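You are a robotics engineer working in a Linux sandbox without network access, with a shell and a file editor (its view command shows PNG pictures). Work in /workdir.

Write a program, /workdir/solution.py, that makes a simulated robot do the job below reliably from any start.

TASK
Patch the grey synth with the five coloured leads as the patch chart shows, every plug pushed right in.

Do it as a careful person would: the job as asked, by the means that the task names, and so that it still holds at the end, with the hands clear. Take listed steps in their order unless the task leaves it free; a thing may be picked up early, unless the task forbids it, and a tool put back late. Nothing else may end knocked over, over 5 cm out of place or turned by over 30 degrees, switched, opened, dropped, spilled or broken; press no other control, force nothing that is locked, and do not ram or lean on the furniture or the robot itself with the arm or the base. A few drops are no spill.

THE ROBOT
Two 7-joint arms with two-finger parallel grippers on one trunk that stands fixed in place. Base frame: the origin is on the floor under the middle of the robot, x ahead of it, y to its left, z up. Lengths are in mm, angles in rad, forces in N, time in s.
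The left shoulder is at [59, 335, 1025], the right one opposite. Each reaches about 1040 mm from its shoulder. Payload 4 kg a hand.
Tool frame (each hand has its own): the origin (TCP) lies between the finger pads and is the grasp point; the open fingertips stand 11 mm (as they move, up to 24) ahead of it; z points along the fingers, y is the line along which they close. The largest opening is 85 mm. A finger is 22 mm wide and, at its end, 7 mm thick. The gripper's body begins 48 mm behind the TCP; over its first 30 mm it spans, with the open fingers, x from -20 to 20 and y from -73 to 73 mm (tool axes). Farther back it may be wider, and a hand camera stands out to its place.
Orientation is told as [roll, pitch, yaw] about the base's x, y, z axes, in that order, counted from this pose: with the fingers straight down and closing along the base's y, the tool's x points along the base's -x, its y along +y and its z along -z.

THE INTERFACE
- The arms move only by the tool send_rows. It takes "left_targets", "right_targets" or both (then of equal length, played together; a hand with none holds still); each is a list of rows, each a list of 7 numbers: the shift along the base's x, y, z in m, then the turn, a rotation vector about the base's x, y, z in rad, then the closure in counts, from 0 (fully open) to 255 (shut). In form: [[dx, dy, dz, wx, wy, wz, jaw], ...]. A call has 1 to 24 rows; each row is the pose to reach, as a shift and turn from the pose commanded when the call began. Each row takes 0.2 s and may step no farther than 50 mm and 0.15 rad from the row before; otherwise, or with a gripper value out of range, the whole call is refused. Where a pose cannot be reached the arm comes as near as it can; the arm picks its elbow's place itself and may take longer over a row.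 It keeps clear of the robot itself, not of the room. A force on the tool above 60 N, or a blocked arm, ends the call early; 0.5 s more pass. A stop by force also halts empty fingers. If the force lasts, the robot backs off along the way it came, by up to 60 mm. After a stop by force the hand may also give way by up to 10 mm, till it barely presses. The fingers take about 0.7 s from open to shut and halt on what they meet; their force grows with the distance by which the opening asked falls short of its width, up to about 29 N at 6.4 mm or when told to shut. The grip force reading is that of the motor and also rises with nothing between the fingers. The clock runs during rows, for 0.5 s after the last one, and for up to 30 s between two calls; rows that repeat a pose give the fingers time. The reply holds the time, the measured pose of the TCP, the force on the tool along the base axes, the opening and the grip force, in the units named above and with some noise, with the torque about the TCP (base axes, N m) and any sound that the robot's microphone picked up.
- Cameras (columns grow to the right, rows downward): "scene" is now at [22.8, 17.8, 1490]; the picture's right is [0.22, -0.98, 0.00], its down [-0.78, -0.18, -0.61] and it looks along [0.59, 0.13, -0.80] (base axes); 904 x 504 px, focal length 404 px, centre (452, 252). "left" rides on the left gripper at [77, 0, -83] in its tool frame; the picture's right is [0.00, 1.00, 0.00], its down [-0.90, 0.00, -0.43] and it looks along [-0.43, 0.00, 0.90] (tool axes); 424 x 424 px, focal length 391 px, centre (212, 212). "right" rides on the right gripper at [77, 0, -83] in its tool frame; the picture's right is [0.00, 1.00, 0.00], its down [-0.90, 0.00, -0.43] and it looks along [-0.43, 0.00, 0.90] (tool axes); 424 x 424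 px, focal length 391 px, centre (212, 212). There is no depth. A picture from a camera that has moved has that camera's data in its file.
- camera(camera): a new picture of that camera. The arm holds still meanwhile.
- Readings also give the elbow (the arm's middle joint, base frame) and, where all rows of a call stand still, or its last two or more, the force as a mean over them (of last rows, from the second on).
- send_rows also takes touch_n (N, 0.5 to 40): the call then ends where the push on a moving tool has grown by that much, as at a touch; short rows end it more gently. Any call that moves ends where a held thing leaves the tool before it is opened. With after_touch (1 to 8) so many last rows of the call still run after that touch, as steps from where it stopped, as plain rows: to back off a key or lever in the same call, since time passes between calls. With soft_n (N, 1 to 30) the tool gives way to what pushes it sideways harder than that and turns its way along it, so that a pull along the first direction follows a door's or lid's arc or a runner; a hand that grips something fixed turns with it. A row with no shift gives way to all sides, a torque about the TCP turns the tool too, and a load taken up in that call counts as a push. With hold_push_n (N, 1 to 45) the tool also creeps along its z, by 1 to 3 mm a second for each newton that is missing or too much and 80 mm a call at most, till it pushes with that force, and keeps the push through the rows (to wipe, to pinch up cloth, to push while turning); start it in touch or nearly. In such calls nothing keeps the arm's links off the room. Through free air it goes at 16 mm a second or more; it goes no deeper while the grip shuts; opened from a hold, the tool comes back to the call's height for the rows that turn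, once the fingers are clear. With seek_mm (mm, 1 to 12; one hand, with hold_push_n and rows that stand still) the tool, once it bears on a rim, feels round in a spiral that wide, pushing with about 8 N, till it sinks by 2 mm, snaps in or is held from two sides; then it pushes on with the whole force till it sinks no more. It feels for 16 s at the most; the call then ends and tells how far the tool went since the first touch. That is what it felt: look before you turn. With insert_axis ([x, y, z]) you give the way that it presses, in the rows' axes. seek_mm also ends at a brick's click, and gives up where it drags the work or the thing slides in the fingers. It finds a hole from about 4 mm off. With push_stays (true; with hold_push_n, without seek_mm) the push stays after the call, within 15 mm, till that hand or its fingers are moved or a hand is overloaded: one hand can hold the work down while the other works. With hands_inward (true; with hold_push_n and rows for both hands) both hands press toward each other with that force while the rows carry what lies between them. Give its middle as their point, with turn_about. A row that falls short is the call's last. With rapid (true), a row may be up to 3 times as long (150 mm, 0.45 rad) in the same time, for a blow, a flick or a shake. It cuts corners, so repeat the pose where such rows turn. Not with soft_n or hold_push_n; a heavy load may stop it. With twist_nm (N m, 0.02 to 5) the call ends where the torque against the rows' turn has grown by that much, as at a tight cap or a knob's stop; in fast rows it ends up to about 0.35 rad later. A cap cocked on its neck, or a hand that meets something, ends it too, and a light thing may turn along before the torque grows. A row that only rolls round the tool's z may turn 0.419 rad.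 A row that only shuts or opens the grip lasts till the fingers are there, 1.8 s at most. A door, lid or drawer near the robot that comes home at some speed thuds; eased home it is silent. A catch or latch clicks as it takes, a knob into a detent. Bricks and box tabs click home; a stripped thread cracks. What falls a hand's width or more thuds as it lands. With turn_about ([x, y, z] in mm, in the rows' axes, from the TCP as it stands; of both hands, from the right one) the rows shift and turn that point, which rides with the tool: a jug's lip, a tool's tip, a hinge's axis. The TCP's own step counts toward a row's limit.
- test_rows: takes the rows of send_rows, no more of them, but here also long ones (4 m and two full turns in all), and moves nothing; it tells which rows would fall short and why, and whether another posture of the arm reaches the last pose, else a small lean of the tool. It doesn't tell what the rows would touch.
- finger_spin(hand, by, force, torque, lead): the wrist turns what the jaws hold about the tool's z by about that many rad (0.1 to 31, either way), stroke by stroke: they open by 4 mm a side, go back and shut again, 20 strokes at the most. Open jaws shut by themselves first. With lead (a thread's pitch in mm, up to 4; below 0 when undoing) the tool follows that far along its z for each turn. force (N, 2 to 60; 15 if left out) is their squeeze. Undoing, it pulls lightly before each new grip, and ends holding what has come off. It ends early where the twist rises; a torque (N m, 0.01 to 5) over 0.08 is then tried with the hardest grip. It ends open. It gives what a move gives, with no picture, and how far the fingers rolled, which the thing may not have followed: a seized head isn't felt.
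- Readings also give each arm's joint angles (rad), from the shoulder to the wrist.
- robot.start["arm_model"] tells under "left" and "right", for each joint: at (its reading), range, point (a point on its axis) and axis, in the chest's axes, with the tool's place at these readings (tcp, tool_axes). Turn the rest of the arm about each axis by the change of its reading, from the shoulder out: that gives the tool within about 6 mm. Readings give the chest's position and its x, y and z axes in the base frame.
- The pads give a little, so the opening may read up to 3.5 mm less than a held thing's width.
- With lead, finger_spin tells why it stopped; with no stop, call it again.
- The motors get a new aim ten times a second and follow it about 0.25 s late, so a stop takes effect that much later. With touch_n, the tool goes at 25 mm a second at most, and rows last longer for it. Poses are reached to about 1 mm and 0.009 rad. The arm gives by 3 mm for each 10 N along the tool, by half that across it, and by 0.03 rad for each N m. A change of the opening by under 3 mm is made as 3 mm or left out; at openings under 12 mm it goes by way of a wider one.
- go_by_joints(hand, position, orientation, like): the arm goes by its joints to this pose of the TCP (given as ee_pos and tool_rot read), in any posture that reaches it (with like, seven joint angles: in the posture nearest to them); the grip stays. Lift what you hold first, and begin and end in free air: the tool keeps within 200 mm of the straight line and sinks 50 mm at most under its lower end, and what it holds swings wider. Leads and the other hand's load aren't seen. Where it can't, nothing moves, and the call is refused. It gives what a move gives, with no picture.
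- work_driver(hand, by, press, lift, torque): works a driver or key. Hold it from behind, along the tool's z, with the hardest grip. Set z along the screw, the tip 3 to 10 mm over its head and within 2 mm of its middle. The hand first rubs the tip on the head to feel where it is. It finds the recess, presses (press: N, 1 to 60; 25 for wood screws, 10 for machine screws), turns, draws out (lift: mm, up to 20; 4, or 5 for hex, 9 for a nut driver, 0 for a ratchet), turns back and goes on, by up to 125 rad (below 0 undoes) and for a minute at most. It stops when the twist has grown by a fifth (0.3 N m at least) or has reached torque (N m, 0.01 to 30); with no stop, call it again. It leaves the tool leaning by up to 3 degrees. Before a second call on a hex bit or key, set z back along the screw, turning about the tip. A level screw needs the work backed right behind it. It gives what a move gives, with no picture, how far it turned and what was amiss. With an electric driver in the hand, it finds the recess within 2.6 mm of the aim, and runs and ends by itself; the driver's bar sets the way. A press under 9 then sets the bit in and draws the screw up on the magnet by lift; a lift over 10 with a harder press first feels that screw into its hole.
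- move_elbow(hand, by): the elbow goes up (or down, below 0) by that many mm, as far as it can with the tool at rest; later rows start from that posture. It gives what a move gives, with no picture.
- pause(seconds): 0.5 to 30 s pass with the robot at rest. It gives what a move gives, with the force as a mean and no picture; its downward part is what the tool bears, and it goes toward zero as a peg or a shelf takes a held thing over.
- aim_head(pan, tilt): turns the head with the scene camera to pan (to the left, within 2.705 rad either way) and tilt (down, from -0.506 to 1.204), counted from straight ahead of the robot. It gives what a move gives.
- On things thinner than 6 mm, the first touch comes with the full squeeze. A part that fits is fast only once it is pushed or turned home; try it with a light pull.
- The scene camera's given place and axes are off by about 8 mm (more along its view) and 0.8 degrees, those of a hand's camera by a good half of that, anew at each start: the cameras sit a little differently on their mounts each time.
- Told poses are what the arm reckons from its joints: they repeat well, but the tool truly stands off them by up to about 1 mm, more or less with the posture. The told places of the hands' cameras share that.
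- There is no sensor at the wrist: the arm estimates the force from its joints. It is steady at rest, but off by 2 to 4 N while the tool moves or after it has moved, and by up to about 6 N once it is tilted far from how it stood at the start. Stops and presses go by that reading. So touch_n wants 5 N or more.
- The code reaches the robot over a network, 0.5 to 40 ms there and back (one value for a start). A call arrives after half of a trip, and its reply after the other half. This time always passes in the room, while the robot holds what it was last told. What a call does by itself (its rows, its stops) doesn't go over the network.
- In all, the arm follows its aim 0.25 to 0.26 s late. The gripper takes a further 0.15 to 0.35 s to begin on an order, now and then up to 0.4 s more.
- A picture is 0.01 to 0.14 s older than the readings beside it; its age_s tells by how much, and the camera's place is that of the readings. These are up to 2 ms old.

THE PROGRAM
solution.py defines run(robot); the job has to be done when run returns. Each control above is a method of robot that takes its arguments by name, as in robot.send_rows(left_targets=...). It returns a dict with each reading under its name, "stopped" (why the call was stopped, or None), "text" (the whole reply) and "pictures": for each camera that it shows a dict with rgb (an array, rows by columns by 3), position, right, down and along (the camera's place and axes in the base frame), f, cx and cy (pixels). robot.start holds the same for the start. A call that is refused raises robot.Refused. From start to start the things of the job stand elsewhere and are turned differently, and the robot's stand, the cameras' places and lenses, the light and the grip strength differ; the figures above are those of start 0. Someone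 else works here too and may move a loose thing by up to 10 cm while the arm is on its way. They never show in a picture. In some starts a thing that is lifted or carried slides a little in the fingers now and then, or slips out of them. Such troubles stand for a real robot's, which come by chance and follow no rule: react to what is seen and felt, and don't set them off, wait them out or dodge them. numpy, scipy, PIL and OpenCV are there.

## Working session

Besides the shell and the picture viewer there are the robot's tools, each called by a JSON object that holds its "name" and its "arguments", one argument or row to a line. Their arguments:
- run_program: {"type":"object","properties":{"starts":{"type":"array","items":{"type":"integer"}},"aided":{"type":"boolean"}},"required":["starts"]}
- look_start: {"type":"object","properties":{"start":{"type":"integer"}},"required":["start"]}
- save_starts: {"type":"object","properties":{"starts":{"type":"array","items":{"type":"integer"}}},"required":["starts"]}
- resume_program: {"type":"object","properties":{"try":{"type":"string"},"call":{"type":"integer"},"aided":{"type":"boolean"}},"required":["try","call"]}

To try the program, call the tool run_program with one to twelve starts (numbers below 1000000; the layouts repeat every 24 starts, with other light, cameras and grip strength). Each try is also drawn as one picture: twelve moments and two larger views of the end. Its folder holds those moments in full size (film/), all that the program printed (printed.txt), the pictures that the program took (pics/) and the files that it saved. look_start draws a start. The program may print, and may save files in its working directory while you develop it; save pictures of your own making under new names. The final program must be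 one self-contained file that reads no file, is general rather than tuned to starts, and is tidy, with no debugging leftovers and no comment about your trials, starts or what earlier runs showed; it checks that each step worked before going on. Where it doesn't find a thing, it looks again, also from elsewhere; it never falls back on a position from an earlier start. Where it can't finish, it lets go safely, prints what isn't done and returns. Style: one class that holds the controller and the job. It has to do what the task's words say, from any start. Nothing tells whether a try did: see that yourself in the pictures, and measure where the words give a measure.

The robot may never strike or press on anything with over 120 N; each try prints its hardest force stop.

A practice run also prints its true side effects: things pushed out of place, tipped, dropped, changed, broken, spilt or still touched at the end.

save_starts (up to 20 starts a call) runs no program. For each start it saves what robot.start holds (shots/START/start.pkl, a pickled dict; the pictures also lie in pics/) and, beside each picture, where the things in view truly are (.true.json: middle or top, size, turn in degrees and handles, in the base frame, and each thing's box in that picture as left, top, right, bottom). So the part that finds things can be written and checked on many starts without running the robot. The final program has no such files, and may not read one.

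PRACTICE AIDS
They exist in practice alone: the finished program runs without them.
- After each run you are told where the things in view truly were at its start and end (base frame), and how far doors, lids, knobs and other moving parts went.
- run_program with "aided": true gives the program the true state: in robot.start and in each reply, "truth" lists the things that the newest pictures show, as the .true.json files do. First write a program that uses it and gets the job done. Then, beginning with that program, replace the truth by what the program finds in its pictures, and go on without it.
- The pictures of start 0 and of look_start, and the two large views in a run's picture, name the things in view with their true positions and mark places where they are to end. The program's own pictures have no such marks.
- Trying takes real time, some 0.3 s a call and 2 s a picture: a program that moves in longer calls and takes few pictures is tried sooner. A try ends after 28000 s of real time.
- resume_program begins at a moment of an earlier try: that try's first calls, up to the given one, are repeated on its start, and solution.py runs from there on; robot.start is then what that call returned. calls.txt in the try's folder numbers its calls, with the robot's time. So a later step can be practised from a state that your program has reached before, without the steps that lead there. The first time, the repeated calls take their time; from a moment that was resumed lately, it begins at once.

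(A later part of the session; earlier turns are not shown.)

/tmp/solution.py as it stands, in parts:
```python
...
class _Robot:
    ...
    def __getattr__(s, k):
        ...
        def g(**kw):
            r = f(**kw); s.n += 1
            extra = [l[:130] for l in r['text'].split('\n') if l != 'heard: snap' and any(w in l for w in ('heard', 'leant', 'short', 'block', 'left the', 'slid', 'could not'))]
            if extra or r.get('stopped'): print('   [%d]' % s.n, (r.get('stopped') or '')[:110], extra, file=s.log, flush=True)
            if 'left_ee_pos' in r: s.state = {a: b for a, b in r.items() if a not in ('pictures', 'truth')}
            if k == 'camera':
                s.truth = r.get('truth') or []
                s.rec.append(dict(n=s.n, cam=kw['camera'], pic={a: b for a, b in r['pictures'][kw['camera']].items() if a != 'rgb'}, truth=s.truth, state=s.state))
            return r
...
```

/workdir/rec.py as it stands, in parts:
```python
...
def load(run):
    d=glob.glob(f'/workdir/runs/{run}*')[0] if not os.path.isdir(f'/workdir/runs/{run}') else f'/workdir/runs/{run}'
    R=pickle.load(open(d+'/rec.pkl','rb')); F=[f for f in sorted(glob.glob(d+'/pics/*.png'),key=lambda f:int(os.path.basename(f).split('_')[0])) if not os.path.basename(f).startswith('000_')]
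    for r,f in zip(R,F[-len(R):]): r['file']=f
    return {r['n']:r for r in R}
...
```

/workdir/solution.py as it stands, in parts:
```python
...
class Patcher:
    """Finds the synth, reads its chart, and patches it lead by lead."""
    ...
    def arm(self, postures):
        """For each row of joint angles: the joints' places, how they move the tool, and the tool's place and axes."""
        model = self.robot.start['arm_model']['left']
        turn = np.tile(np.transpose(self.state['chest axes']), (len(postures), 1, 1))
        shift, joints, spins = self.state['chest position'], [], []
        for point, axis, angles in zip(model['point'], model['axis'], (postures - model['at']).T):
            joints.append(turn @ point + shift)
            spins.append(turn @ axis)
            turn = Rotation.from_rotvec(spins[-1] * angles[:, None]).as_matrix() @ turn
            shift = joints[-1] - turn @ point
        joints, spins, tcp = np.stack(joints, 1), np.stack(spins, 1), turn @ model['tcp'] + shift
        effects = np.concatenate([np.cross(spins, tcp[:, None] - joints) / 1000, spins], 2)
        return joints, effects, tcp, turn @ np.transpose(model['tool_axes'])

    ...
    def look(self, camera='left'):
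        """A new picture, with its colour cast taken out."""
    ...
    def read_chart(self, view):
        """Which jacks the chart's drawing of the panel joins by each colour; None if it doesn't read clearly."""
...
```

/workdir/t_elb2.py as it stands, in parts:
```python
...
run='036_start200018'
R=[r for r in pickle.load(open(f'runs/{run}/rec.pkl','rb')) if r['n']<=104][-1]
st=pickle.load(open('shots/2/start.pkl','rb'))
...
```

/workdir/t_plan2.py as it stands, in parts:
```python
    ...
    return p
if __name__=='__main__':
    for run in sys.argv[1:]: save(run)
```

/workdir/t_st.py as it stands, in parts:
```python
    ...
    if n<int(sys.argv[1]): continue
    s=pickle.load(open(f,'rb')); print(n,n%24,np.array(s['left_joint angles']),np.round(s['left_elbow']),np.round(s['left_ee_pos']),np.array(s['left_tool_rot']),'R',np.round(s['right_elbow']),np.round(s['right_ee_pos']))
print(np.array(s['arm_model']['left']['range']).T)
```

{"name": "run_program", "arguments": {
  "starts": [720012,720013,720014,720015,720016,720017,720018,720019,720020,720021,720022,720023]
}}

```text
start 720012: the program ran to its end; ended at 959 s after 444 calls; force stops 0; side effects: none; picture: runs/062_start720012/film.png
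truly, at the start (base frame, mm): green patch lead middle [566.0, 462.0, 733.0]; green plug middle [654.0, 492.0, 736.0], turned -83.0 degrees; green plug middle [659.0, 451.0, 736.0], turned -83.0 degrees; red patch lead middle [466.0, 386.0, 733.0]; red plug middle [557.0, 408.0, 736.0], turned -90.0 degrees; red plug middle [557.0, 366.0, 736.0], turned -90.0 degrees; white patch lead middle [512.0, 323.0, 733.0]; white plug middle [605.0, 335.0, 736.0], turned -95.0 degrees; white plug middle [601.0, 293.0, 736.0], turned -95.0 degrees; yellow patch lead middle [506.0, 222.0, 733.0]; yellow plug middle [599.0, 231.0, 736.0], turned -97.0 degrees; yellow plug middle [594.0, 189.0, 736.0], turned -97.0 degrees; blue patch lead middle [499.0, 44.0, 733.0]; blue plug middle [593.0, 51.0, 736.0], turned -100.0 degrees; blue plug middle [586.0, 9.0, 736.0], turned -99.0 degrees; model head middle [461.0, -155.0, 740.0], turned -60.0 degrees
truly, at the end (base frame, mm): green patch lead middle [559.0, 209.0, 783.0]; green plug middle [644.0, 180.0, 802.0], turned 86.0 degrees; green plug middle [648.0, 237.0, 767.0], turned -94.0 degrees; red patch lead middle [571.0, 333.0, 789.0]; red plug middle [651.0, 275.0, 767.0], turned -94.0 degrees; red plug middle [658.0, 369.0, 802.0], turned 86.0 degrees; white patch lead middle [555.0, 136.0, 774.0]; white plug middle [640.0, 123.0, 767.0], turned -94.0 degrees; white plug middle [641.0, 142.0, 802.0], turned 86.0 degrees; yellow patch lead middle [568.0, 285.0, 784.0]; yellow plug middle [647.0, 218.0, 802.0], turned 86.0 degrees; yellow plug middle [657.0, 350.0, 767.0], turned -94.0 degrees; blue patch lead middle [561.0, 240.0, 765.0]; blue plug middle [650.0, 256.0, 802.0], turned -94.0 degrees; blue plug middle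 [646.0, 199.0, 767.0], turned -94.0 degrees; model hip block middle [465.0, -260.0, 742.0], turned -78.0 degrees

start 720013: the program ran to its end; ended at 930 s after 426 calls; force stops 0; side effects: none; picture: runs/062_start720013/film.png
truly, at the start (base frame, mm): green patch lead middle [591.0, 366.0, 733.0]; green plug middle [676.0, 406.0, 736.0], turned -78.0 degrees; green plug middle [685.0, 365.0, 736.0], turned -78.0 degrees; red patch lead middle [525.0, 209.0, 733.0]; red plug middle [601.0, 263.0, 736.0], turned -68.0 degrees; red plug middle [617.0, 224.0, 736.0], turned -68.0 degrees; white patch lead middle [484.0, 87.0, 734.0]; white plug middle [553.0, 151.0, 736.0], turned -58.0 degrees; white plug middle [574.0, 115.0, 736.0], turned -63.0 degrees; yellow patch lead middle [538.0, 50.0, 733.0]; yellow plug middle [632.0, 55.0, 736.0], turned -100.0 degrees; yellow plug middle [625.0, 13.0, 736.0], turned -100.0 degrees; blue patch lead middle [612.0, -125.0, 733.0]; blue plug middle [705.0, -136.0, 736.0], turned -110.0 degrees; blue plug middle [691.0, -175.0, 736.0], turned -110.0 degrees; model head middle [511.0, -256.0, 740.0], turned -60.0 degrees
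truly, at the end (base frame, mm): green patch lead middle [606.0, 108.0, 770.0]; green plug middle [686.0, 67.0, 802.0], turned 79.0 degrees; green plug middle [696.0, 123.0, 767.0], turned -101.0 degrees; red patch lead middle [631.0, 228.0, 789.0]; red plug middle [703.0, 160.0, 767.0], turned -101.0 degrees; red plug middle [721.0, 253.0, 802.0], turned 79.0 degrees; white patch lead middle [592.0, 34.0, 774.0]; white plug middle [676.0, 11.0, 767.0], turned -101.0 degrees; white plug middle [679.0, 29.0, 802.0], turned 79.0 degrees; yellow patch lead middle [622.0, 181.0, 767.0]; yellow plug middle [717.0, 235.0, 767.0], turned -100.0 degrees; yellow plug middle [693.0, 104.0, 802.0], turned -101.0 degrees; blue patch lead middle [609.0, 127.0, 766.0]; blue plug middle [700.0, 141.0, 802.0], turned -101.0 degrees; blue plug middle [690.0, 85.0, 767.0], turned -101.0 degrees; model hip block middle [515.0, -360.0, 742.0], turned -78.0 degrees

start 720014: the program ran to its end; ended at 938 s after 439 calls; force stops 0; side effects: none; picture: runs/062_start720014/film.png
truly, at the start (base frame, mm): green patch lead middle [573.0, 323.0, 733.0]; green plug middle [665.0, 340.0, 736.0], turned -92.0 degrees; green plug middle [663.0, 298.0, 736.0], turned -92.0 degrees; red patch lead middle [474.0, 236.0, 733.0]; red plug middle [568.0, 235.0, 736.0], turned -104.0 degrees; red plug middle [558.0, 194.0, 736.0], turned -104.0 degrees; white patch lead middle [470.0, 103.0, 733.0]; white plug middle [561.0, 125.0, 736.0], turned -89.0 degrees; white plug middle [562.0, 83.0, 736.0], turned -89.0 degrees; yellow patch lead middle [524.0, 32.0, 733.0]; yellow plug middle [618.0, 40.0, 736.0], turned -99.0 degrees; yellow plug middle [612.0, -2.0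, 736.0], turned -99.0 degrees; blue patch lead middle [448.0, -52.0, 733.0]; blue plug middle [536.0, -17.0, 736.0], turned -82.0 degrees; blue plug middle [542.0, -59.0, 736.0], turned -82.0 degrees; patch synth middle [712.0, 117.0, 780.0], turned -90.0 degrees
truly, at the end (base frame, mm): green patch lead middle [564.0, 77.0, 765.0]; green plug middle [651.0, 107.0, 767.0], turned -90.0 degrees; green plug middle [651.0, 50.0, 802.0], turned -90.0 degrees; red patch lead middle [566.0, 197.0, 790.0]; red plug middle [650.0, 145.0, 767.0], turned -90.0 degrees; red plug middle [650.0, 240.0, 802.0], turned 90.0 degrees; white patch lead middle [565.0, 7.0, 765.0]; white plug middle [651.0, 12.0, 802.0], turned -90.0 degrees; white plug middle [651.0, -7.0, 767.0], turned -90.0 degrees; yellow patch lead middle [567.0, 149.0, 785.0]; yellow plug middle [651.0, 88.0, 802.0], turned 90.0 degrees; yellow plug middle [650.0, 221.0, 767.0], turned -89.0 degrees; blue patch lead middle [562.0, 97.0, 770.0]; blue plug middle [651.0, 69.0, 767.0], turned 90.0 degrees; blue plug middle [650.0, 126.0, 802.0], turned -90.0 degrees; model hip block middle [515.0, -360.0, 742.0], turned -78.0 degrees

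start 720015: the program ran to its end; ended at 85 s after 40 calls; force stops 0; side effects: none; picture: runs/062_start720015/film.png
truly, at the start (base frame, mm): green patch lead middle [435.0, 286.0, 733.0]; green plug middle [520.0, 324.0, 736.0], turned -79.0 degrees; green plug middle [529.0, 283.0, 736.0], turned -79.0 degrees; red patch lead middle [545.0, 263.0, 735.0]; red plug middle [638.0, 260.0, 736.0], turned -105.0 degrees; red plug middle [627.0, 219.0, 736.0], turned -105.0 degrees; white patch lead middle [533.0, 182.0, 733.0]; white plug middle [621.0, 151.0, 736.0], turned -122.0 degrees; white plug middle [599.0, 115.0, 736.0], turned -122.0 degrees; yellow patch lead middle [492.0, 60.0, 733.0]; yellow plug middle [585.0, 42.0, 736.0], turned -114.0 degrees; yellow plug middle [568.0, 4.0, 736.0], turned -114.0 degrees; blue patch lead middle [620.0, -36.0, 733.0]; blue plug middle [714.0, -49.0, 736.0], turned -115.0 degrees; blue plug middle [696.0, -87.0, 736.0], turned -115.0 degrees; model head middle [511.0, -256.0, 740.0], turned -60.0 degrees
truly, at the end (base frame, mm): green patch lead middle [435.0, 286.0, 733.0]; green plug middle [520.0, 324.0, 736.0], turned -79.0 degrees; green plug middle [529.0, 283.0, 736.0], turned -79.0 degrees; red patch lead middle [545.0, 263.0, 735.0]; red plug middle [638.0, 260.0, 736.0], turned -105.0 degrees; red plug middle [627.0, 219.0, 736.0], turned -105.0 degrees; white patch lead middle [533.0, 182.0, 733.0]; white plug middle [621.0, 151.0, 736.0], turned -122.0 degrees; white plug middle [599.0, 115.0, 736.0], turned -122.0 degrees; yellow patch lead middle [492.0, 60.0, 733.0]; yellow plug middle [585.0, 42.0, 736.0], turned -114.0 degrees; yellow plug middle [568.0,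 4.0, 736.0], turned -114.0 degrees; blue patch lead middle [620.0, -36.0, 733.0]; blue plug middle [714.0, -49.0, 736.0], turned -115.0 degrees; blue plug middle [696.0, -87.0, 736.0], turned -115.0 degrees; model hip block middle [515.0, -360.0, 742.0], turned -78.0 degrees
Stopped: the chart could not be read.
Not done: the red lead has a plug that is not right in.
Not done: the yellow lead has a plug that is not right in.
Not done: the green lead has a plug that is not right in.
Not done: the blue lead has a plug that is not right in.
Not done: the white lead has a plug that is not right in.

start 720016: the program ran to its end; ended at 890 s after 422 calls; force stops 0; side effects: none; picture: runs/062_start720016/film.png
truly, at the start (base frame, mm): green patch lead middle [573.0, 385.0, 733.0]; green plug middle [666.0, 374.0, 736.0], turned -109.0 degrees; green plug middle [653.0, 335.0, 736.0], turned -109.0 degrees; red patch lead middle [462.0, 271.0, 733.0]; red plug middle [553.0, 245.0, 736.0], turned -119.0 degrees; red plug middle [532.0, 208.0, 736.0], turned -119.0 degrees; white patch lead middle [438.0, 120.0, 733.0]; white plug middle [530.0, 136.0, 736.0], turned -93.0 degrees; white plug middle [529.0, 94.0, 736.0], turned -93.0 degrees; yellow patch lead middle [561.0, -124.0, 733.0]; yellow plug middle [627.0, -58.0, 736.0], turned -58.0 degrees; yellow plug middle [650.0, -93.0, 736.0], turned -58.0 degrees; blue patch lead middle [467.0, -146.0, 733.0]; blue plug middle [531.0, -78.0, 736.0], turned -56.0 degrees; blue plug middle [554.0, -113.0, 736.0], turned -57.0 degrees; black piano key middle [477.0, -696.0, 744.0], turned -93.0 degrees
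truly, at the end (base frame, mm): green patch lead middle [513.0, 97.0, 761.0]; green plug middle [598.0, 133.0, 767.0], turned -89.0 degrees; green plug middle [599.0, 76.0, 802.0], turned -88.0 degrees; red patch lead middle [509.0, 213.0, 771.0]; red plug middle [595.0, 266.0, 802.0], turned -88.0 degrees; red plug middle [597.0, 171.0, 767.0], turned -89.0 degrees; white patch lead middle [514.0, 33.0, 764.0]; white plug middle [601.0, 38.0, 802.0], turned -89.0 degrees; white plug middle [601.0, 19.0, 767.0], turned -88.0 degrees; yellow patch lead middle [512.0, 180.0, 774.0]; yellow plug middle [595.0, 247.0, 767.0], turned -88.0 degrees; yellow plug middle [598.0, 114.0, 802.0], turned -89.0 degrees; blue patch lead middle [514.0, 120.0, 769.0]; blue plug middle [599.0, 95.0, 767.0], turned -89.0 degrees; blue plug middle [598.0, 152.0, 802.0], turned -88.0 degrees; model hip block middle [465.0, -360.0, 742.0], turned -78.0 degrees

start 720017: the program ran to its end; ended at 896 s after 410 calls; force stops 0; side effects: none; picture: runs/062_start720017/film.png
truly, at the start (base frame, mm): green patch lead middle [504.0, 467.0, 733.0]; green plug middle [597.0, 471.0, 736.0], turned -100.0 degrees; green plug middle [590.0, 429.0, 736.0], turned -100.0 degrees; red patch lead middle [486.0, 385.0, 733.0]; red plug middle [574.0, 352.0, 736.0], turned -124.0 degrees; red plug middle [550.0, 317.0, 736.0], turned -124.0 degrees; white patch lead middle [469.0, 188.0, 733.0]; white plug middle [544.0, 246.0, 736.0], turned -66.0 degrees; white plug middle [560.0, 207.0, 736.0], turned -66.0 degrees; yellow patch lead middle [520.0, 173.0, 733.0]; yellow plug middle [613.0, 159.0, 736.0], turned -111.0 degrees; yellow plug middle [597.0,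 121.0, 736.0], turned -112.0 degrees; blue patch lead middle [533.0, 14.0, 733.0]; blue plug middle [613.0, 64.0, 736.0], turned -72.0 degrees; blue plug middle [626.0, 24.0, 736.0], turned -71.0 degrees; model head middle [511.0, -156.0, 740.0], turned -60.0 degrees
truly, at the end (base frame, mm): green patch lead middle [608.0, 179.0, 764.0]; green plug middle [698.0, 198.0, 767.0], turned -98.0 degrees; green plug middle [690.0, 142.0, 802.0], turned -98.0 degrees; red patch lead middle [624.0, 295.0, 766.0]; red plug middle [716.0, 330.0, 802.0], turned -98.0 degrees; white patch lead middle [598.0, 103.0, 775.0]; white plug middle [683.0, 85.0, 767.0], turned -98.0 degrees; white plug middle [685.0, 104.0, 802.0], turned 82.0 degrees; yellow patch lead middle [623.0, 255.0, 765.0]; yellow plug middle [713.0, 311.0, 767.0], turned -97.0 degrees; yellow plug middle [695.0, 179.0, 802.0], turned -98.0 degrees; blue patch lead middle [613.0, 206.0, 760.0]; blue plug middle [700.0, 217.0, 802.0], turned -98.0 degrees; blue plug middle [693.0, 160.0, 767.0], turned -97.0 degrees; model hip block middle [515.0, -260.0, 742.0], turned -78.0 degrees; black piano key middle [527.0, -596.0, 744.0], turned -93.0 degrees

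start 720018: the program ran to its end; ended at 913 s after 424 calls; force stops 0; side effects: none; picture: runs/062_start720018/film.png
truly, at the start (base frame, mm): green patch lead middle [613.0, 478.0, 733.0]; green plug middle [706.0, 476.0, 736.0], turned -104.0 degrees; green plug middle [696.0, 436.0, 736.0], turned -104.0 degrees; red patch lead middle [464.0, 318.0, 733.0]; red plug middle [557.0, 327.0, 736.0], turned -98.0 degrees; red plug middle [552.0, 285.0, 736.0], turned -98.0 degrees; white patch lead middle [457.0, 226.0, 733.0]; white plug middle [548.0, 246.0, 736.0], turned -90.0 degrees; white plug middle [548.0, 204.0, 736.0], turned -90.0 degrees; yellow patch lead middle [457.0, 108.0, 733.0]; yellow plug middle [547.0, 137.0, 736.0], turned -85.0 degrees; yellow plug middle [550.0, 95.0, 736.0], turned -85.0 degrees; blue patch lead middle [534.0, -32.0, 733.0]; blue plug middle [626.0, -13.0, 736.0], turned -92.0 degrees; blue plug middle [624.0, -55.0, 736.0], turned -92.0 degrees; model head middle [511.0, -156.0, 740.0], turned -60.0 degrees
truly, at the end (base frame, mm): green patch lead middle [588.0, 107.0, 784.0]; green plug middle [678.0, 100.0, 802.0], turned 101.0 degrees; green plug middle [667.0, 156.0, 767.0], turned -79.0 degrees; red patch lead middle [563.0, 222.0, 776.0]; red plug middle [641.0, 287.0, 802.0], turned -79.0 degrees; red plug middle [659.0, 194.0, 767.0], turned -79.0 degrees; white patch lead middle [602.0, 36.0, 775.0]; white plug middle [689.0, 45.0, 767.0], turned -79.0 degrees; white plug middle [685.0, 63.0, 802.0], turned 101.0 degrees; yellow patch lead middle [577.0, 181.0, 772.0]; yellow plug middle [670.0, 138.0, 802.0], turned 101.0 degrees; yellow plug middle [644.0, 268.0,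 767.0], turned -79.0 degrees; blue patch lead middle [583.0, 137.0, 762.0]; blue plug middle [663.0, 175.0, 802.0], turned -79.0 degrees; blue plug middle [674.0, 119.0, 767.0], turned -79.0 degrees; model hip block middle [515.0, -260.0, 742.0], turned -78.0 degrees

start 720019: the program ran to its end; ended at 958 s after 437 calls; force stops 0; side effects: none; picture: runs/062_start720019/film.png
truly, at the start (base frame, mm): green patch lead middle [516.0, 381.0, 733.0]; green plug middle [605.0, 353.0, 736.0], turned -120.0 degrees; green plug middle [584.0, 317.0, 736.0], turned -120.0 degrees; red patch lead middle [429.0, 256.0, 733.0]; red plug middle [522.0, 243.0, 736.0], turned -111.0 degrees; red plug middle [507.0, 204.0, 736.0], turned -111.0 degrees; white patch lead middle [450.0, 86.0, 733.0]; white plug middle [536.0, 125.0, 736.0], turned -78.0 degrees; white plug middle [544.0, 84.0, 736.0], turned -78.0 degrees; yellow patch lead middle [454.0, 8.0, 733.0]; yellow plug middle [542.0, 40.0, 736.0], turned -83.0 degrees; yellow plug middle [547.0, -2.0, 736.0], turned -83.0 degrees; blue patch lead middle [568.0, -125.0, 733.0]; blue plug middle [662.0, -127.0, 736.0], turned -104.0 degrees; blue plug middle [651.0, -168.0, 736.0], turned -104.0 degrees; patch synth middle [650.0, 102.0, 780.0], turned -92.0 degrees
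truly, at the end (base frame, mm): green patch lead middle [505.0, 83.0, 777.0]; green plug middle [586.0, 38.0, 802.0], turned 87.0 degrees; green plug middle [588.0, 94.0, 767.0], turned -92.0 degrees; red patch lead middle [507.0, 189.0, 789.0]; red plug middle [590.0, 133.0, 767.0], turned -92.0 degrees; red plug middle [593.0, 227.0, 802.0], turned 88.0 degrees; white patch lead middle [498.0, -1.0, 764.0]; white plug middle [585.0, 0.0, 802.0], turned -92.0 degrees; white plug middle [584.0, -19.0, 767.0], turned -92.0 degrees; yellow patch lead middle [505.0, 138.0, 773.0]; yellow plug middle [592.0, 208.0, 767.0], turned -92.0 degrees; yellow plug middle [588.0, 76.0, 802.0], turned -92.0 degrees; blue patch lead middle [502.0, 94.0, 765.0]; blue plug middle [587.0, 57.0, 767.0], turned 88.0 degrees; blue plug middle [589.0, 114.0, 802.0], turned -92.0 degrees; model hip block middle [465.0, -360.0, 742.0], turned -78.0 degrees

start 720020: the program ran to its end; ended at 912 s after 427 calls; force stops 0; side effects: none; picture: runs/062_start720020/film.png
truly, at the start (base frame, mm): green patch lead middle [514.0, 380.0, 733.0]; green plug middle [607.0, 371.0, 736.0], turned -108.0 degrees; green plug middle [594.0, 331.0, 736.0], turned -108.0 degrees; red patch lead middle [558.0, 203.0, 734.0]; red plug middle [639.0, 252.0, 736.0], turned -72.0 degrees; red plug middle [651.0, 211.0, 736.0], turned -70.0 degrees; white patch lead middle [569.0, 195.0, 735.0]; white plug middle [658.0, 161.0, 736.0], turned -121.0 degrees; white plug middle [629.0, 126.0, 736.0], turned -127.0 degrees; yellow patch lead middle [468.0, -17.0, 733.0]; yellow plug middle [527.0, 57.0, 736.0], turned -52.0 degrees; yellow plug middle [553.0, 24.0, 736.0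], turned -52.0 degrees; blue patch lead middle [566.0, -61.0, 733.0]; blue plug middle [648.0, -15.0, 736.0], turned -74.0 degrees; blue plug middle [660.0, -55.0, 736.0], turned -74.0 degrees; model head middle [511.0, -255.0, 740.0], turned -60.0 degrees
truly, at the end (base frame, mm): green patch lead middle [612.0, 114.0, 768.0]; green plug middle [700.0, 89.0, 802.0], turned -88.0 degrees; green plug middle [699.0, 146.0, 767.0], turned 92.0 degrees; red patch lead middle [611.0, 237.0, 768.0]; red plug middle [697.0, 184.0, 767.0], turned 92.0 degrees; red plug middle [695.0, 279.0, 802.0], turned 92.0 degrees; white patch lead middle [618.0, 51.0, 771.0]; white plug middle [702.0, 32.0, 767.0], turned -88.0 degrees; white plug middle [702.0, 51.0, 802.0], turned -88.0 degrees; yellow patch lead middle [616.0, 186.0, 762.0]; yellow plug middle [695.0, 260.0, 767.0], turned -88.0 degrees; yellow plug middle [699.0, 127.0, 802.0], turned -89.0 degrees; blue patch lead middle [614.0, 135.0, 762.0]; blue plug middle [698.0, 165.0, 802.0], turned -88.0 degrees; blue plug middle [700.0, 108.0, 767.0], turned -88.0 degrees; model hip block middle [515.0, -360.0, 742.0], turned -78.0 degrees

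start 720021: the program ran to its end; ended at 1163 s after 553 calls; force stops 0; side effects: none; picture: runs/062_start720021/film.png
truly, at the start (base frame, mm): green patch lead middle [472.0, 360.0, 733.0]; green plug middle [565.0, 360.0, 736.0], turned -103.0 degrees; green plug middle [556.0, 319.0, 736.0], turned -103.0 degrees; red patch lead middle [466.0, 253.0, 733.0]; red plug middle [557.0, 278.0, 736.0], turned -88.0 degrees; red plug middle [558.0, 236.0, 736.0], turned -88.0 degrees; white patch lead middle [494.0, 136.0, 733.0]; white plug middle [578.0, 177.0, 736.0], turned -76.0 degrees; white plug middle [588.0, 136.0, 736.0], turned -76.0 degrees; yellow patch lead middle [510.0, 70.0, 734.0]; yellow plug middle [603.0, 100.0, 736.0], turned -84.0 degrees; yellow plug middle [601.0, 54.0, 736.0], turned -84.0 degrees; blue patch lead middle [507.0, 25.0, 734.0]; blue plug middle [600.0, 11.0, 736.0], turned -109.0 degrees; blue plug middle [587.0, -24.0, 736.0], turned -111.0 degrees; model head middle [511.0, -206.0, 740.0], turned -60.0 degrees
truly, at the end (base frame, mm): green patch lead middle [598.0, 196.0, 766.0]; green plug middle [668.0, 147.0, 802.0], turned -110.0 degrees; green plug middle [688.0, 201.0, 767.0], turned -110.0 degrees; red patch lead middle [647.0, 317.0, 773.0]; red plug middle [733.0, 326.0, 802.0], turned -110.0 degrees; white patch lead middle [573.0, 137.0, 762.0]; white plug middle [655.0, 111.0, 802.0], turned -110.0 degrees; white plug middle [649.0, 93.0, 767.0], turned -110.0 degrees; yellow patch lead middle [625.0, 269.0, 765.0]; yellow plug middle [727.0, 308.0, 767.0], turned -110.0 degrees; yellow plug middle [681.0, 183.0, 802.0], turned -110.0 degrees; blue patch lead middle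 [605.0, 224.0, 761.0]; blue plug middle [694.0, 219.0, 802.0], turned -110.0 degrees; blue plug middle [675.0, 165.0, 767.0], turned -110.0 degrees; model hip block middle [515.0, -310.0, 742.0], turned -78.0 degrees; model head middle [511.0, -206.0, 740.0], turned -60.0 degrees
The hand was held up on its way.
The hand was held up on its way.

start 720022: the program ran to its end; ended at 920 s after 429 calls; force stops 0; side effects: none; picture: runs/062_start720022/film.png
truly, at the start (base frame, mm): green patch lead middle [582.0, 416.0, 733.0]; green plug middle [675.0, 402.0, 736.0], turned -111.0 degrees; green plug middle [660.0, 363.0, 736.0], turned -111.0 degrees; red patch lead middle [590.0, 291.0, 733.0]; red plug middle [679.0, 322.0, 736.0], turned -84.0 degrees; red plug middle [684.0, 280.0, 736.0], turned -84.0 degrees; white patch lead middle [560.0, 131.0, 733.0]; white plug middle [648.0, 163.0, 736.0], turned -83.0 degrees; white plug middle [653.0, 121.0, 736.0], turned -83.0 degrees; yellow patch lead middle [485.0, 82.0, 733.0]; yellow plug middle [575.0, 55.0, 736.0], turned -120.0 degrees; yellow plug middle [554.0, 18.0, 736.0], turned -120.0 degrees; blue patch lead middle [459.0, -16.0, 733.0]; blue plug middle [547.0, -50.0, 736.0], turned -124.0 degrees; blue plug middle [524.0, -85.0, 736.0], turned -124.0 degrees; model head middle [511.0, -256.0, 740.0], turned -60.0 degrees
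truly, at the end (base frame, mm): green patch lead middle [608.0, 36.0, 764.0]; green plug middle [695.0, 69.0, 767.0], turned -90.0 degrees; green plug middle [695.0, 12.0, 802.0], turned -90.0 degrees; red patch lead middle [607.0, 156.0, 774.0]; red plug middle [696.0, 202.0, 802.0], turned -91.0 degrees; red plug middle [695.0, 107.0, 767.0], turned -91.0 degrees; white patch lead middle [608.0, -37.0, 774.0]; white plug middle [694.0, -45.0, 767.0], turned -90.0 degrees; white plug middle [695.0, -26.0, 802.0], turned 90.0 degrees; yellow patch lead middle [611.0, 120.0, 774.0]; yellow plug middle [695.0, 50.0, 802.0], turned -91.0 degrees; yellow plug middle [696.0, 183.0, 767.0], turned 90.0 degrees; blue patch lead middle [608.0, 62.0, 765.0]; blue plug middle [695.0, 88.0, 802.0], turned -90.0 degrees; blue plug middle [695.0, 31.0, 767.0], turned -90.0 degrees; model hip block middle [515.0, -360.0, 742.0], turned -78.0 degrees

start 720023: the program ran to its end; ended at 996 s after 465 calls; force stops 0; side effects: none; picture: runs/062_start720023/film.png
truly, at the start (base frame, mm): green patch lead middle [466.0, 466.0, 733.0]; green plug middle [558.0, 448.0, 736.0], turned -114.0 degrees; green plug middle [542.0, 409.0, 736.0], turned -113.0 degrees; red patch lead middle [487.0, 372.0, 733.0]; red plug middle [579.0, 354.0, 736.0], turned -114.0 degrees; red plug middle [562.0, 316.0, 736.0], turned -114.0 degrees; white patch lead middle [463.0, 246.0, 736.0]; white plug middle [549.0, 263.0, 737.0], turned 107.0 degrees; white plug middle [555.0, 244.0, 736.0], turned 83.0 degrees; yellow patch lead middle [491.0, 156.0, 733.0]; yellow plug middle [586.0, 149.0, 736.0], turned -102.0 degrees; yellow plug middle [572.0, 111.0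, 736.0], turned -109.0 degrees; blue patch lead middle [454.0, 45.0, 733.0]; blue plug middle [545.0, 65.0, 736.0], turned -91.0 degrees; blue plug middle [545.0, 23.0, 736.0], turned -91.0 degrees; model head middle [511.0, -155.0, 740.0], turned -60.0 degrees
truly, at the end (base frame, mm): green patch lead middle [599.0, 267.0, 765.0]; green plug middle [692.0, 273.0, 767.0], turned -108.0 degrees; green plug middle [675.0, 219.0, 802.0], turned -108.0 degrees; red patch lead middle [645.0, 385.0, 778.0]; red plug middle [733.0, 400.0, 802.0], turned -106.0 degrees; white patch lead middle [579.0, 198.0, 770.0]; white plug middle [663.0, 182.0, 802.0], turned -108.0 degrees; white plug middle [657.0, 164.0, 767.0], turned 72.0 degrees; yellow patch lead middle [628.0, 348.0, 779.0]; yellow plug middle [686.0, 255.0, 802.0], turned -108.0 degrees; yellow plug middle [727.0, 381.0, 767.0], turned 72.0 degrees; blue patch lead middle [608.0, 294.0, 783.0]; blue plug middle [681.0, 237.0, 767.0], turned -108.0 degrees; blue plug middle [698.0, 291.0, 802.0], turned 72.0 degrees; model hip block middle [515.0, -260.0, 742.0], turned -78.0 degrees; black piano key middle [528.0, -596.0, 744.0], turned -93.0 degrees
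```

```bash
cd /workdir && ls runs/062_start720015/pics | grep png | tr '\n' ' '; cat runs/062_start720015/calls.txt | tr '\n' ';'; cat t_ch.py; python3 - <<'E'
import glob,cv2,numpy as np
fs=sorted(glob.glob('runs/062_start720015/pics/*_left.png'))[-6:]
a=[cv2.resize(cv2.imread(f),(600,600),interpolation=cv2.INTER_CUBIC) for f in fs]
cv2.imwrite('v/a.png',np.vstack([np.hstack(a[:3]),np.hstack(a[3:])]))
E
```

```text
000_left.png 000_right.png 000_scene.png 010_scene.png 014_left.png 018_left.png 023_left.png 028_left.png 033_left.png 037_left.png 039_left.png 041_left.png 044_left.png 046_left.png 049_left.png 1 4.0 s send_rows;2 5.3 s go_by_joints;3 15.4 s go_by_joints;4 19.3 s go_by_joints;5 20.8 s send_rows;6 21.9 s aim_head;7 21.9 s camera;8 29.3 s go_by_joints;9 30.8 s send_rows;10 30.9 s camera;11 37.8 s go_by_joints;12 39.5 s send_rows;13 39.5 s camera;14 41.1 s send_rows;15 47.0 s go_by_joints;16 48.7 s send_rows;17 48.7 s camera;18 50.3 s send_rows;19 54.5 s go_by_joints;20 56.3 s send_rows;21 56.3 s camera;22 57.8 s send_rows;23 60.1 s go_by_joints;24 62.0 s send_rows;25 62.0 s camera;26 64.3 s send_rows;27 66.4 s send_rows;28 66.4 s camera;29 68.7 s send_rows;30 68.7 s camera;31 71.0 s send_rows;32 71.0 s camera;33 73.9 s send_rows;34 73.9 s camera;35 77.2 s send_rows;36 77.2 s camera;37 79.8 s send_rows;38 79.9 s camera;39 81.5 s send_rows;40 85.5 s send_rows;import pickle,time,numpy as np,rec
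from solution import *
GOOD={'red':(0,9),'yellow':(4,7),'green':(5,10),'blue':(3,11),'white':(6,13)}
def test(tag,pic,st):
    p=Patcher(SimpleNamespace(start=st,camera=lambda camera:{'pictures':{camera:pic}})); v=p.look('scene')
    p.panel,sc=p.match_synth(v,grid(np.arange(480, 880, 10), np.arange(-200, 520, 5), span(0.7, 0.07)))
    got=[]; bp=p.best_pose
    def spy(*a): r=bp(*a); got.append(r); return r
    p.best_pose=spy
    t=time.time(); r=p.read_chart(v); print(tag,'OK  ' if r==GOOD else r,got[-1][0],round(got[-1][1],2),'syn',round(sc,2),np.array(p.find_edges(v)),round(time.time()-t,1))
for s in (8,10,12,13,15,16,21,23):
    S=pickle.load(open(f'runs/007_start{s}/survey.pkl','rb')); test(f'S{s}',S['log'][0]['pic'],S['start'])
for s in range(0,24):
    st=pickle.load(open(f'shots/{s}/start.pkl','rb')); test(s,st['pictures']['scene'],st)
```

View /workdir/v/a.png

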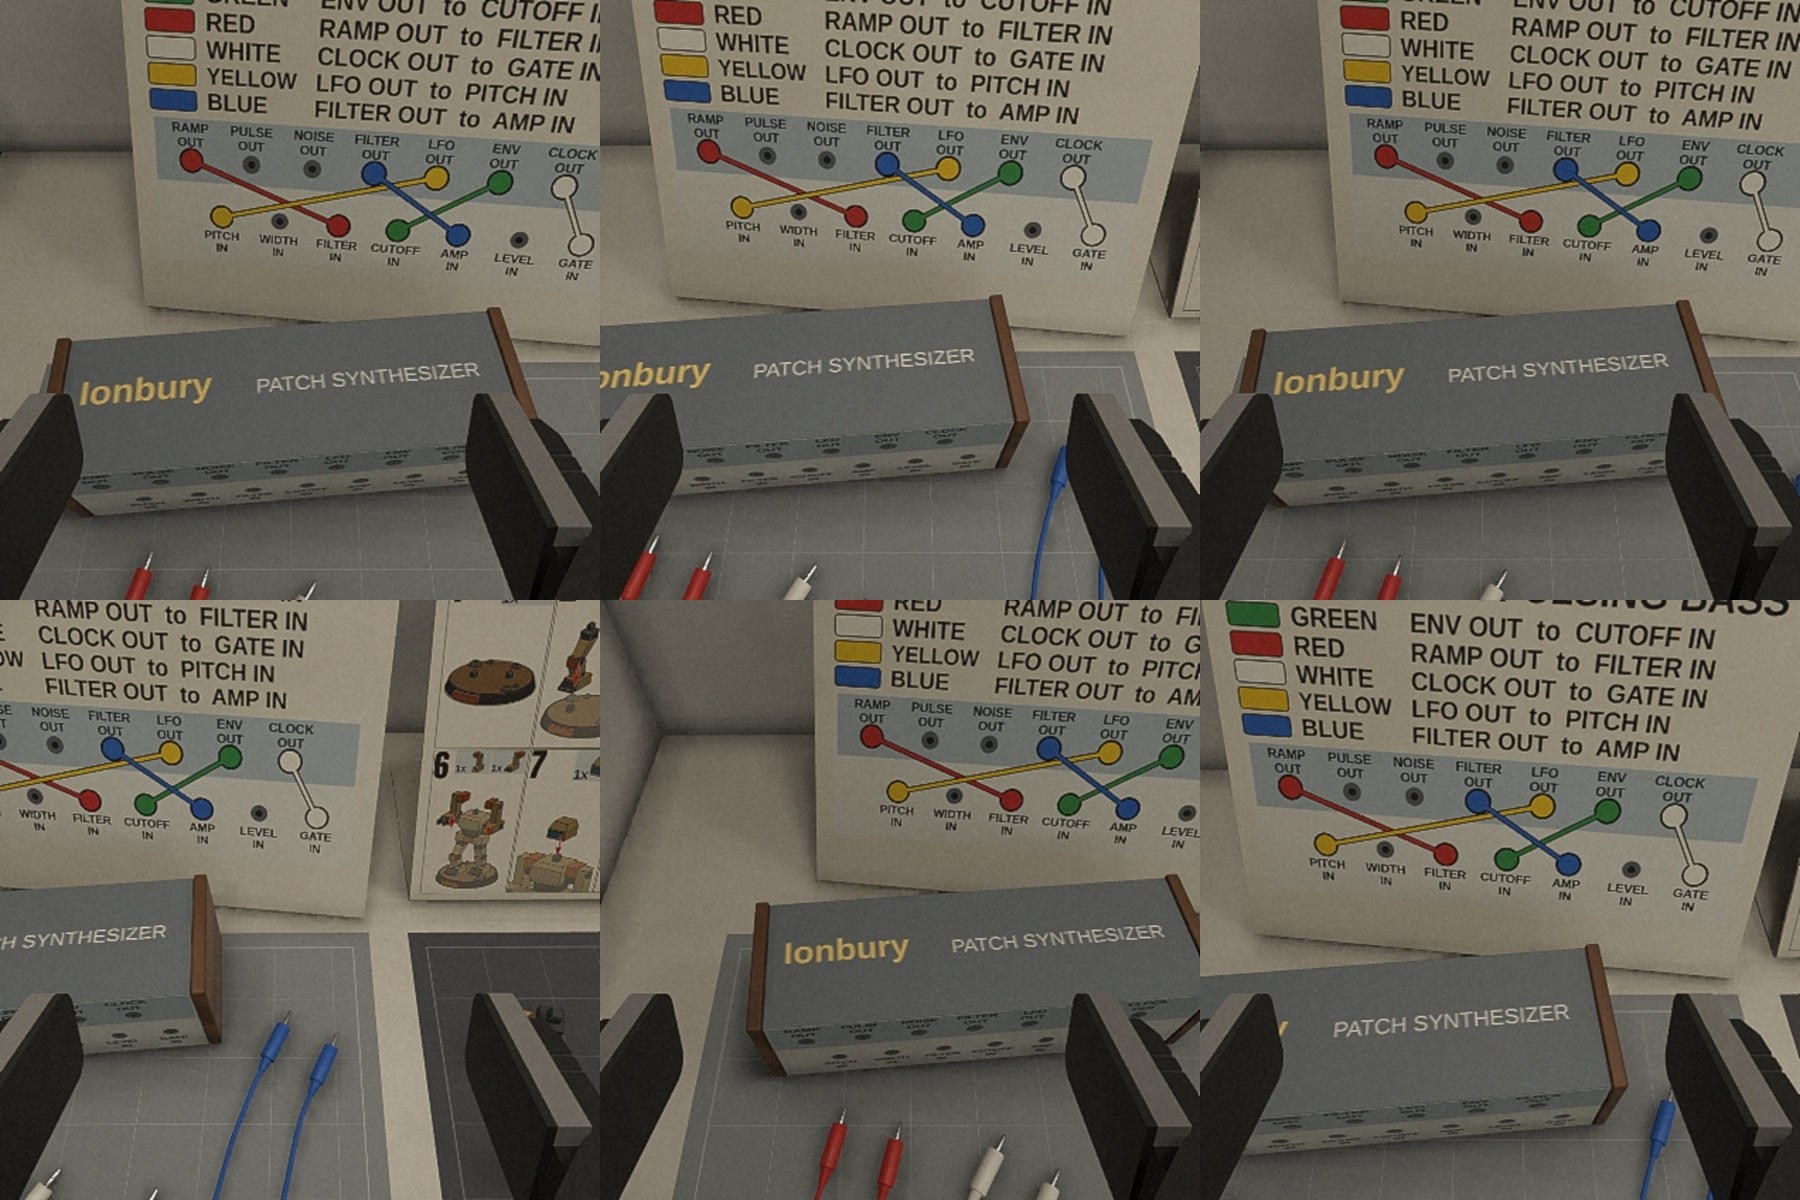

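```bash
cd /workdir && cat runs/062_start720015/pics/037_left.json | head -c 700; echo; cat > t_chart.py <<'E'
import glob,json,sys,pickle,os,numpy as np,cv2
from multiprocessing import Pool
import solution as S
from solution import *
np.set_printoptions(precision=2,suppress=True,linewidth=200)
GOOD={'red':(0,9),'yellow':(4,7),'green':(5,10),'blue':(3,11),'white':(6,13)}
def load(f):
    j=json.load(open(f[:-4]+'.json')); j['rgb']=cv2.imread(f)[...,::-1].copy(); return j
def patcher(f,mount=None):
    cam='scene' if 'scene' in f else 'left'; pic=load(f)
    st={'left_tool_rot':[0,0,0],'left_ee_pos':[0,0,0]}
    p=Patcher(SimpleNamespace(start=st,camera=lambda camera:{'pictures':{camera:pic}}))
    if mount is not None: p.mount=mount
    return p,p.look(cam)
def files():
    out=[]
    for d in sorted(glob.glob('runs/0[2-6]*_start*')):
        mount=None
        if os.path.exists(d+'/rec.pkl'):
            R=pickle.load(open(d+'/rec.pkl','rb'))
            if len(R)<8 or R[0]['cam']!='scene': continue
            mount=R[6].get('mount')
        fs=sorted(glob.glob(d+'/pics/*.png'),key=lambda f:int(os.path.basename(f).split('_')[0]))[3:18]
        for f in fs:
            if 'scene' in f: out.append((f,None))
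            elif 'left' in f:
                j=json.load(open(f[:-4]+'.json'))
                if abs(j['position'][2]-1160)<4 and j['along'][0]>0.5: out.append((f,mount))
    return out
def one(a):
    p,v=patcher(*a); got=[]; bp=p.best_pose
    def spy(*a): r=bp(*a); got.append(r); return r
    p.best_pose=spy
    r=p.read_chart(v); return a[0],r,got[-1]
if __name__=='__main__':
    F=files(); pickle.dump(F,open('v/chartfiles.pkl','wb')); print(len(F),os.cpu_count())
    for a in [a for a in F if '720015' in a[0]]: print(one(a))
E
time python3 t_chart.py
```

```text
{"position": [589.8, 153.9, 1160.2], "right": [0.0005, -1.0, 0.0005], "down": [-0.8241, -0.0007, -0.5665], "along": [0.5665, -0.0001, -0.8241], "f": 391.0, "cx": 212.0, "cy": 212.0, "age_s": 0.03}
445 2
('runs/062_start720015/pics/010_scene.png', None, (array([887.  ,  64.5 ,  -0.11]), np.float32(1.0914426)))
('runs/062_start720015/pics/037_left.png', None, (array([926.  , 133.5 ,  -0.13]), np.float32(1.0739377)))
('runs/062_start720015/pics/039_left.png', {'red': (0, 9), 'yellow': (4, 7), 'green': (5, 10), 'blue': (3, 11), 'white': (6, 13)}, (array([920.  ,  82.5 ,  -0.13]), np.float32(1.145093)))
('runs/062_start720015/pics/041_left.png', None, (array([926.  , 133.5 ,  -0.12]), np.float32(1.0715883)))
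('runs/062_start720015/pics/044_left.png', None, (array([916.  ,  78.  ,  -0.13]), np.float32(0.8218909)))
('runs/062_start720015/pics/046_left.png', None, (array([921.  ,  82.  ,  -0.13]), np.float32(1.0058984)))
('runs/062_start720015/pics/049_left.png', {'red': (0, 9), 'yellow': (4, 7), 'green': (5, 10), 'blue': (3, 11), 'white': (6, 13)}, (array([919.  ,  81.  ,  -0.14]), np.float32(1.1511981)))
real	0m6.868s
user	0m4.367s
sys	0m0.357s
```

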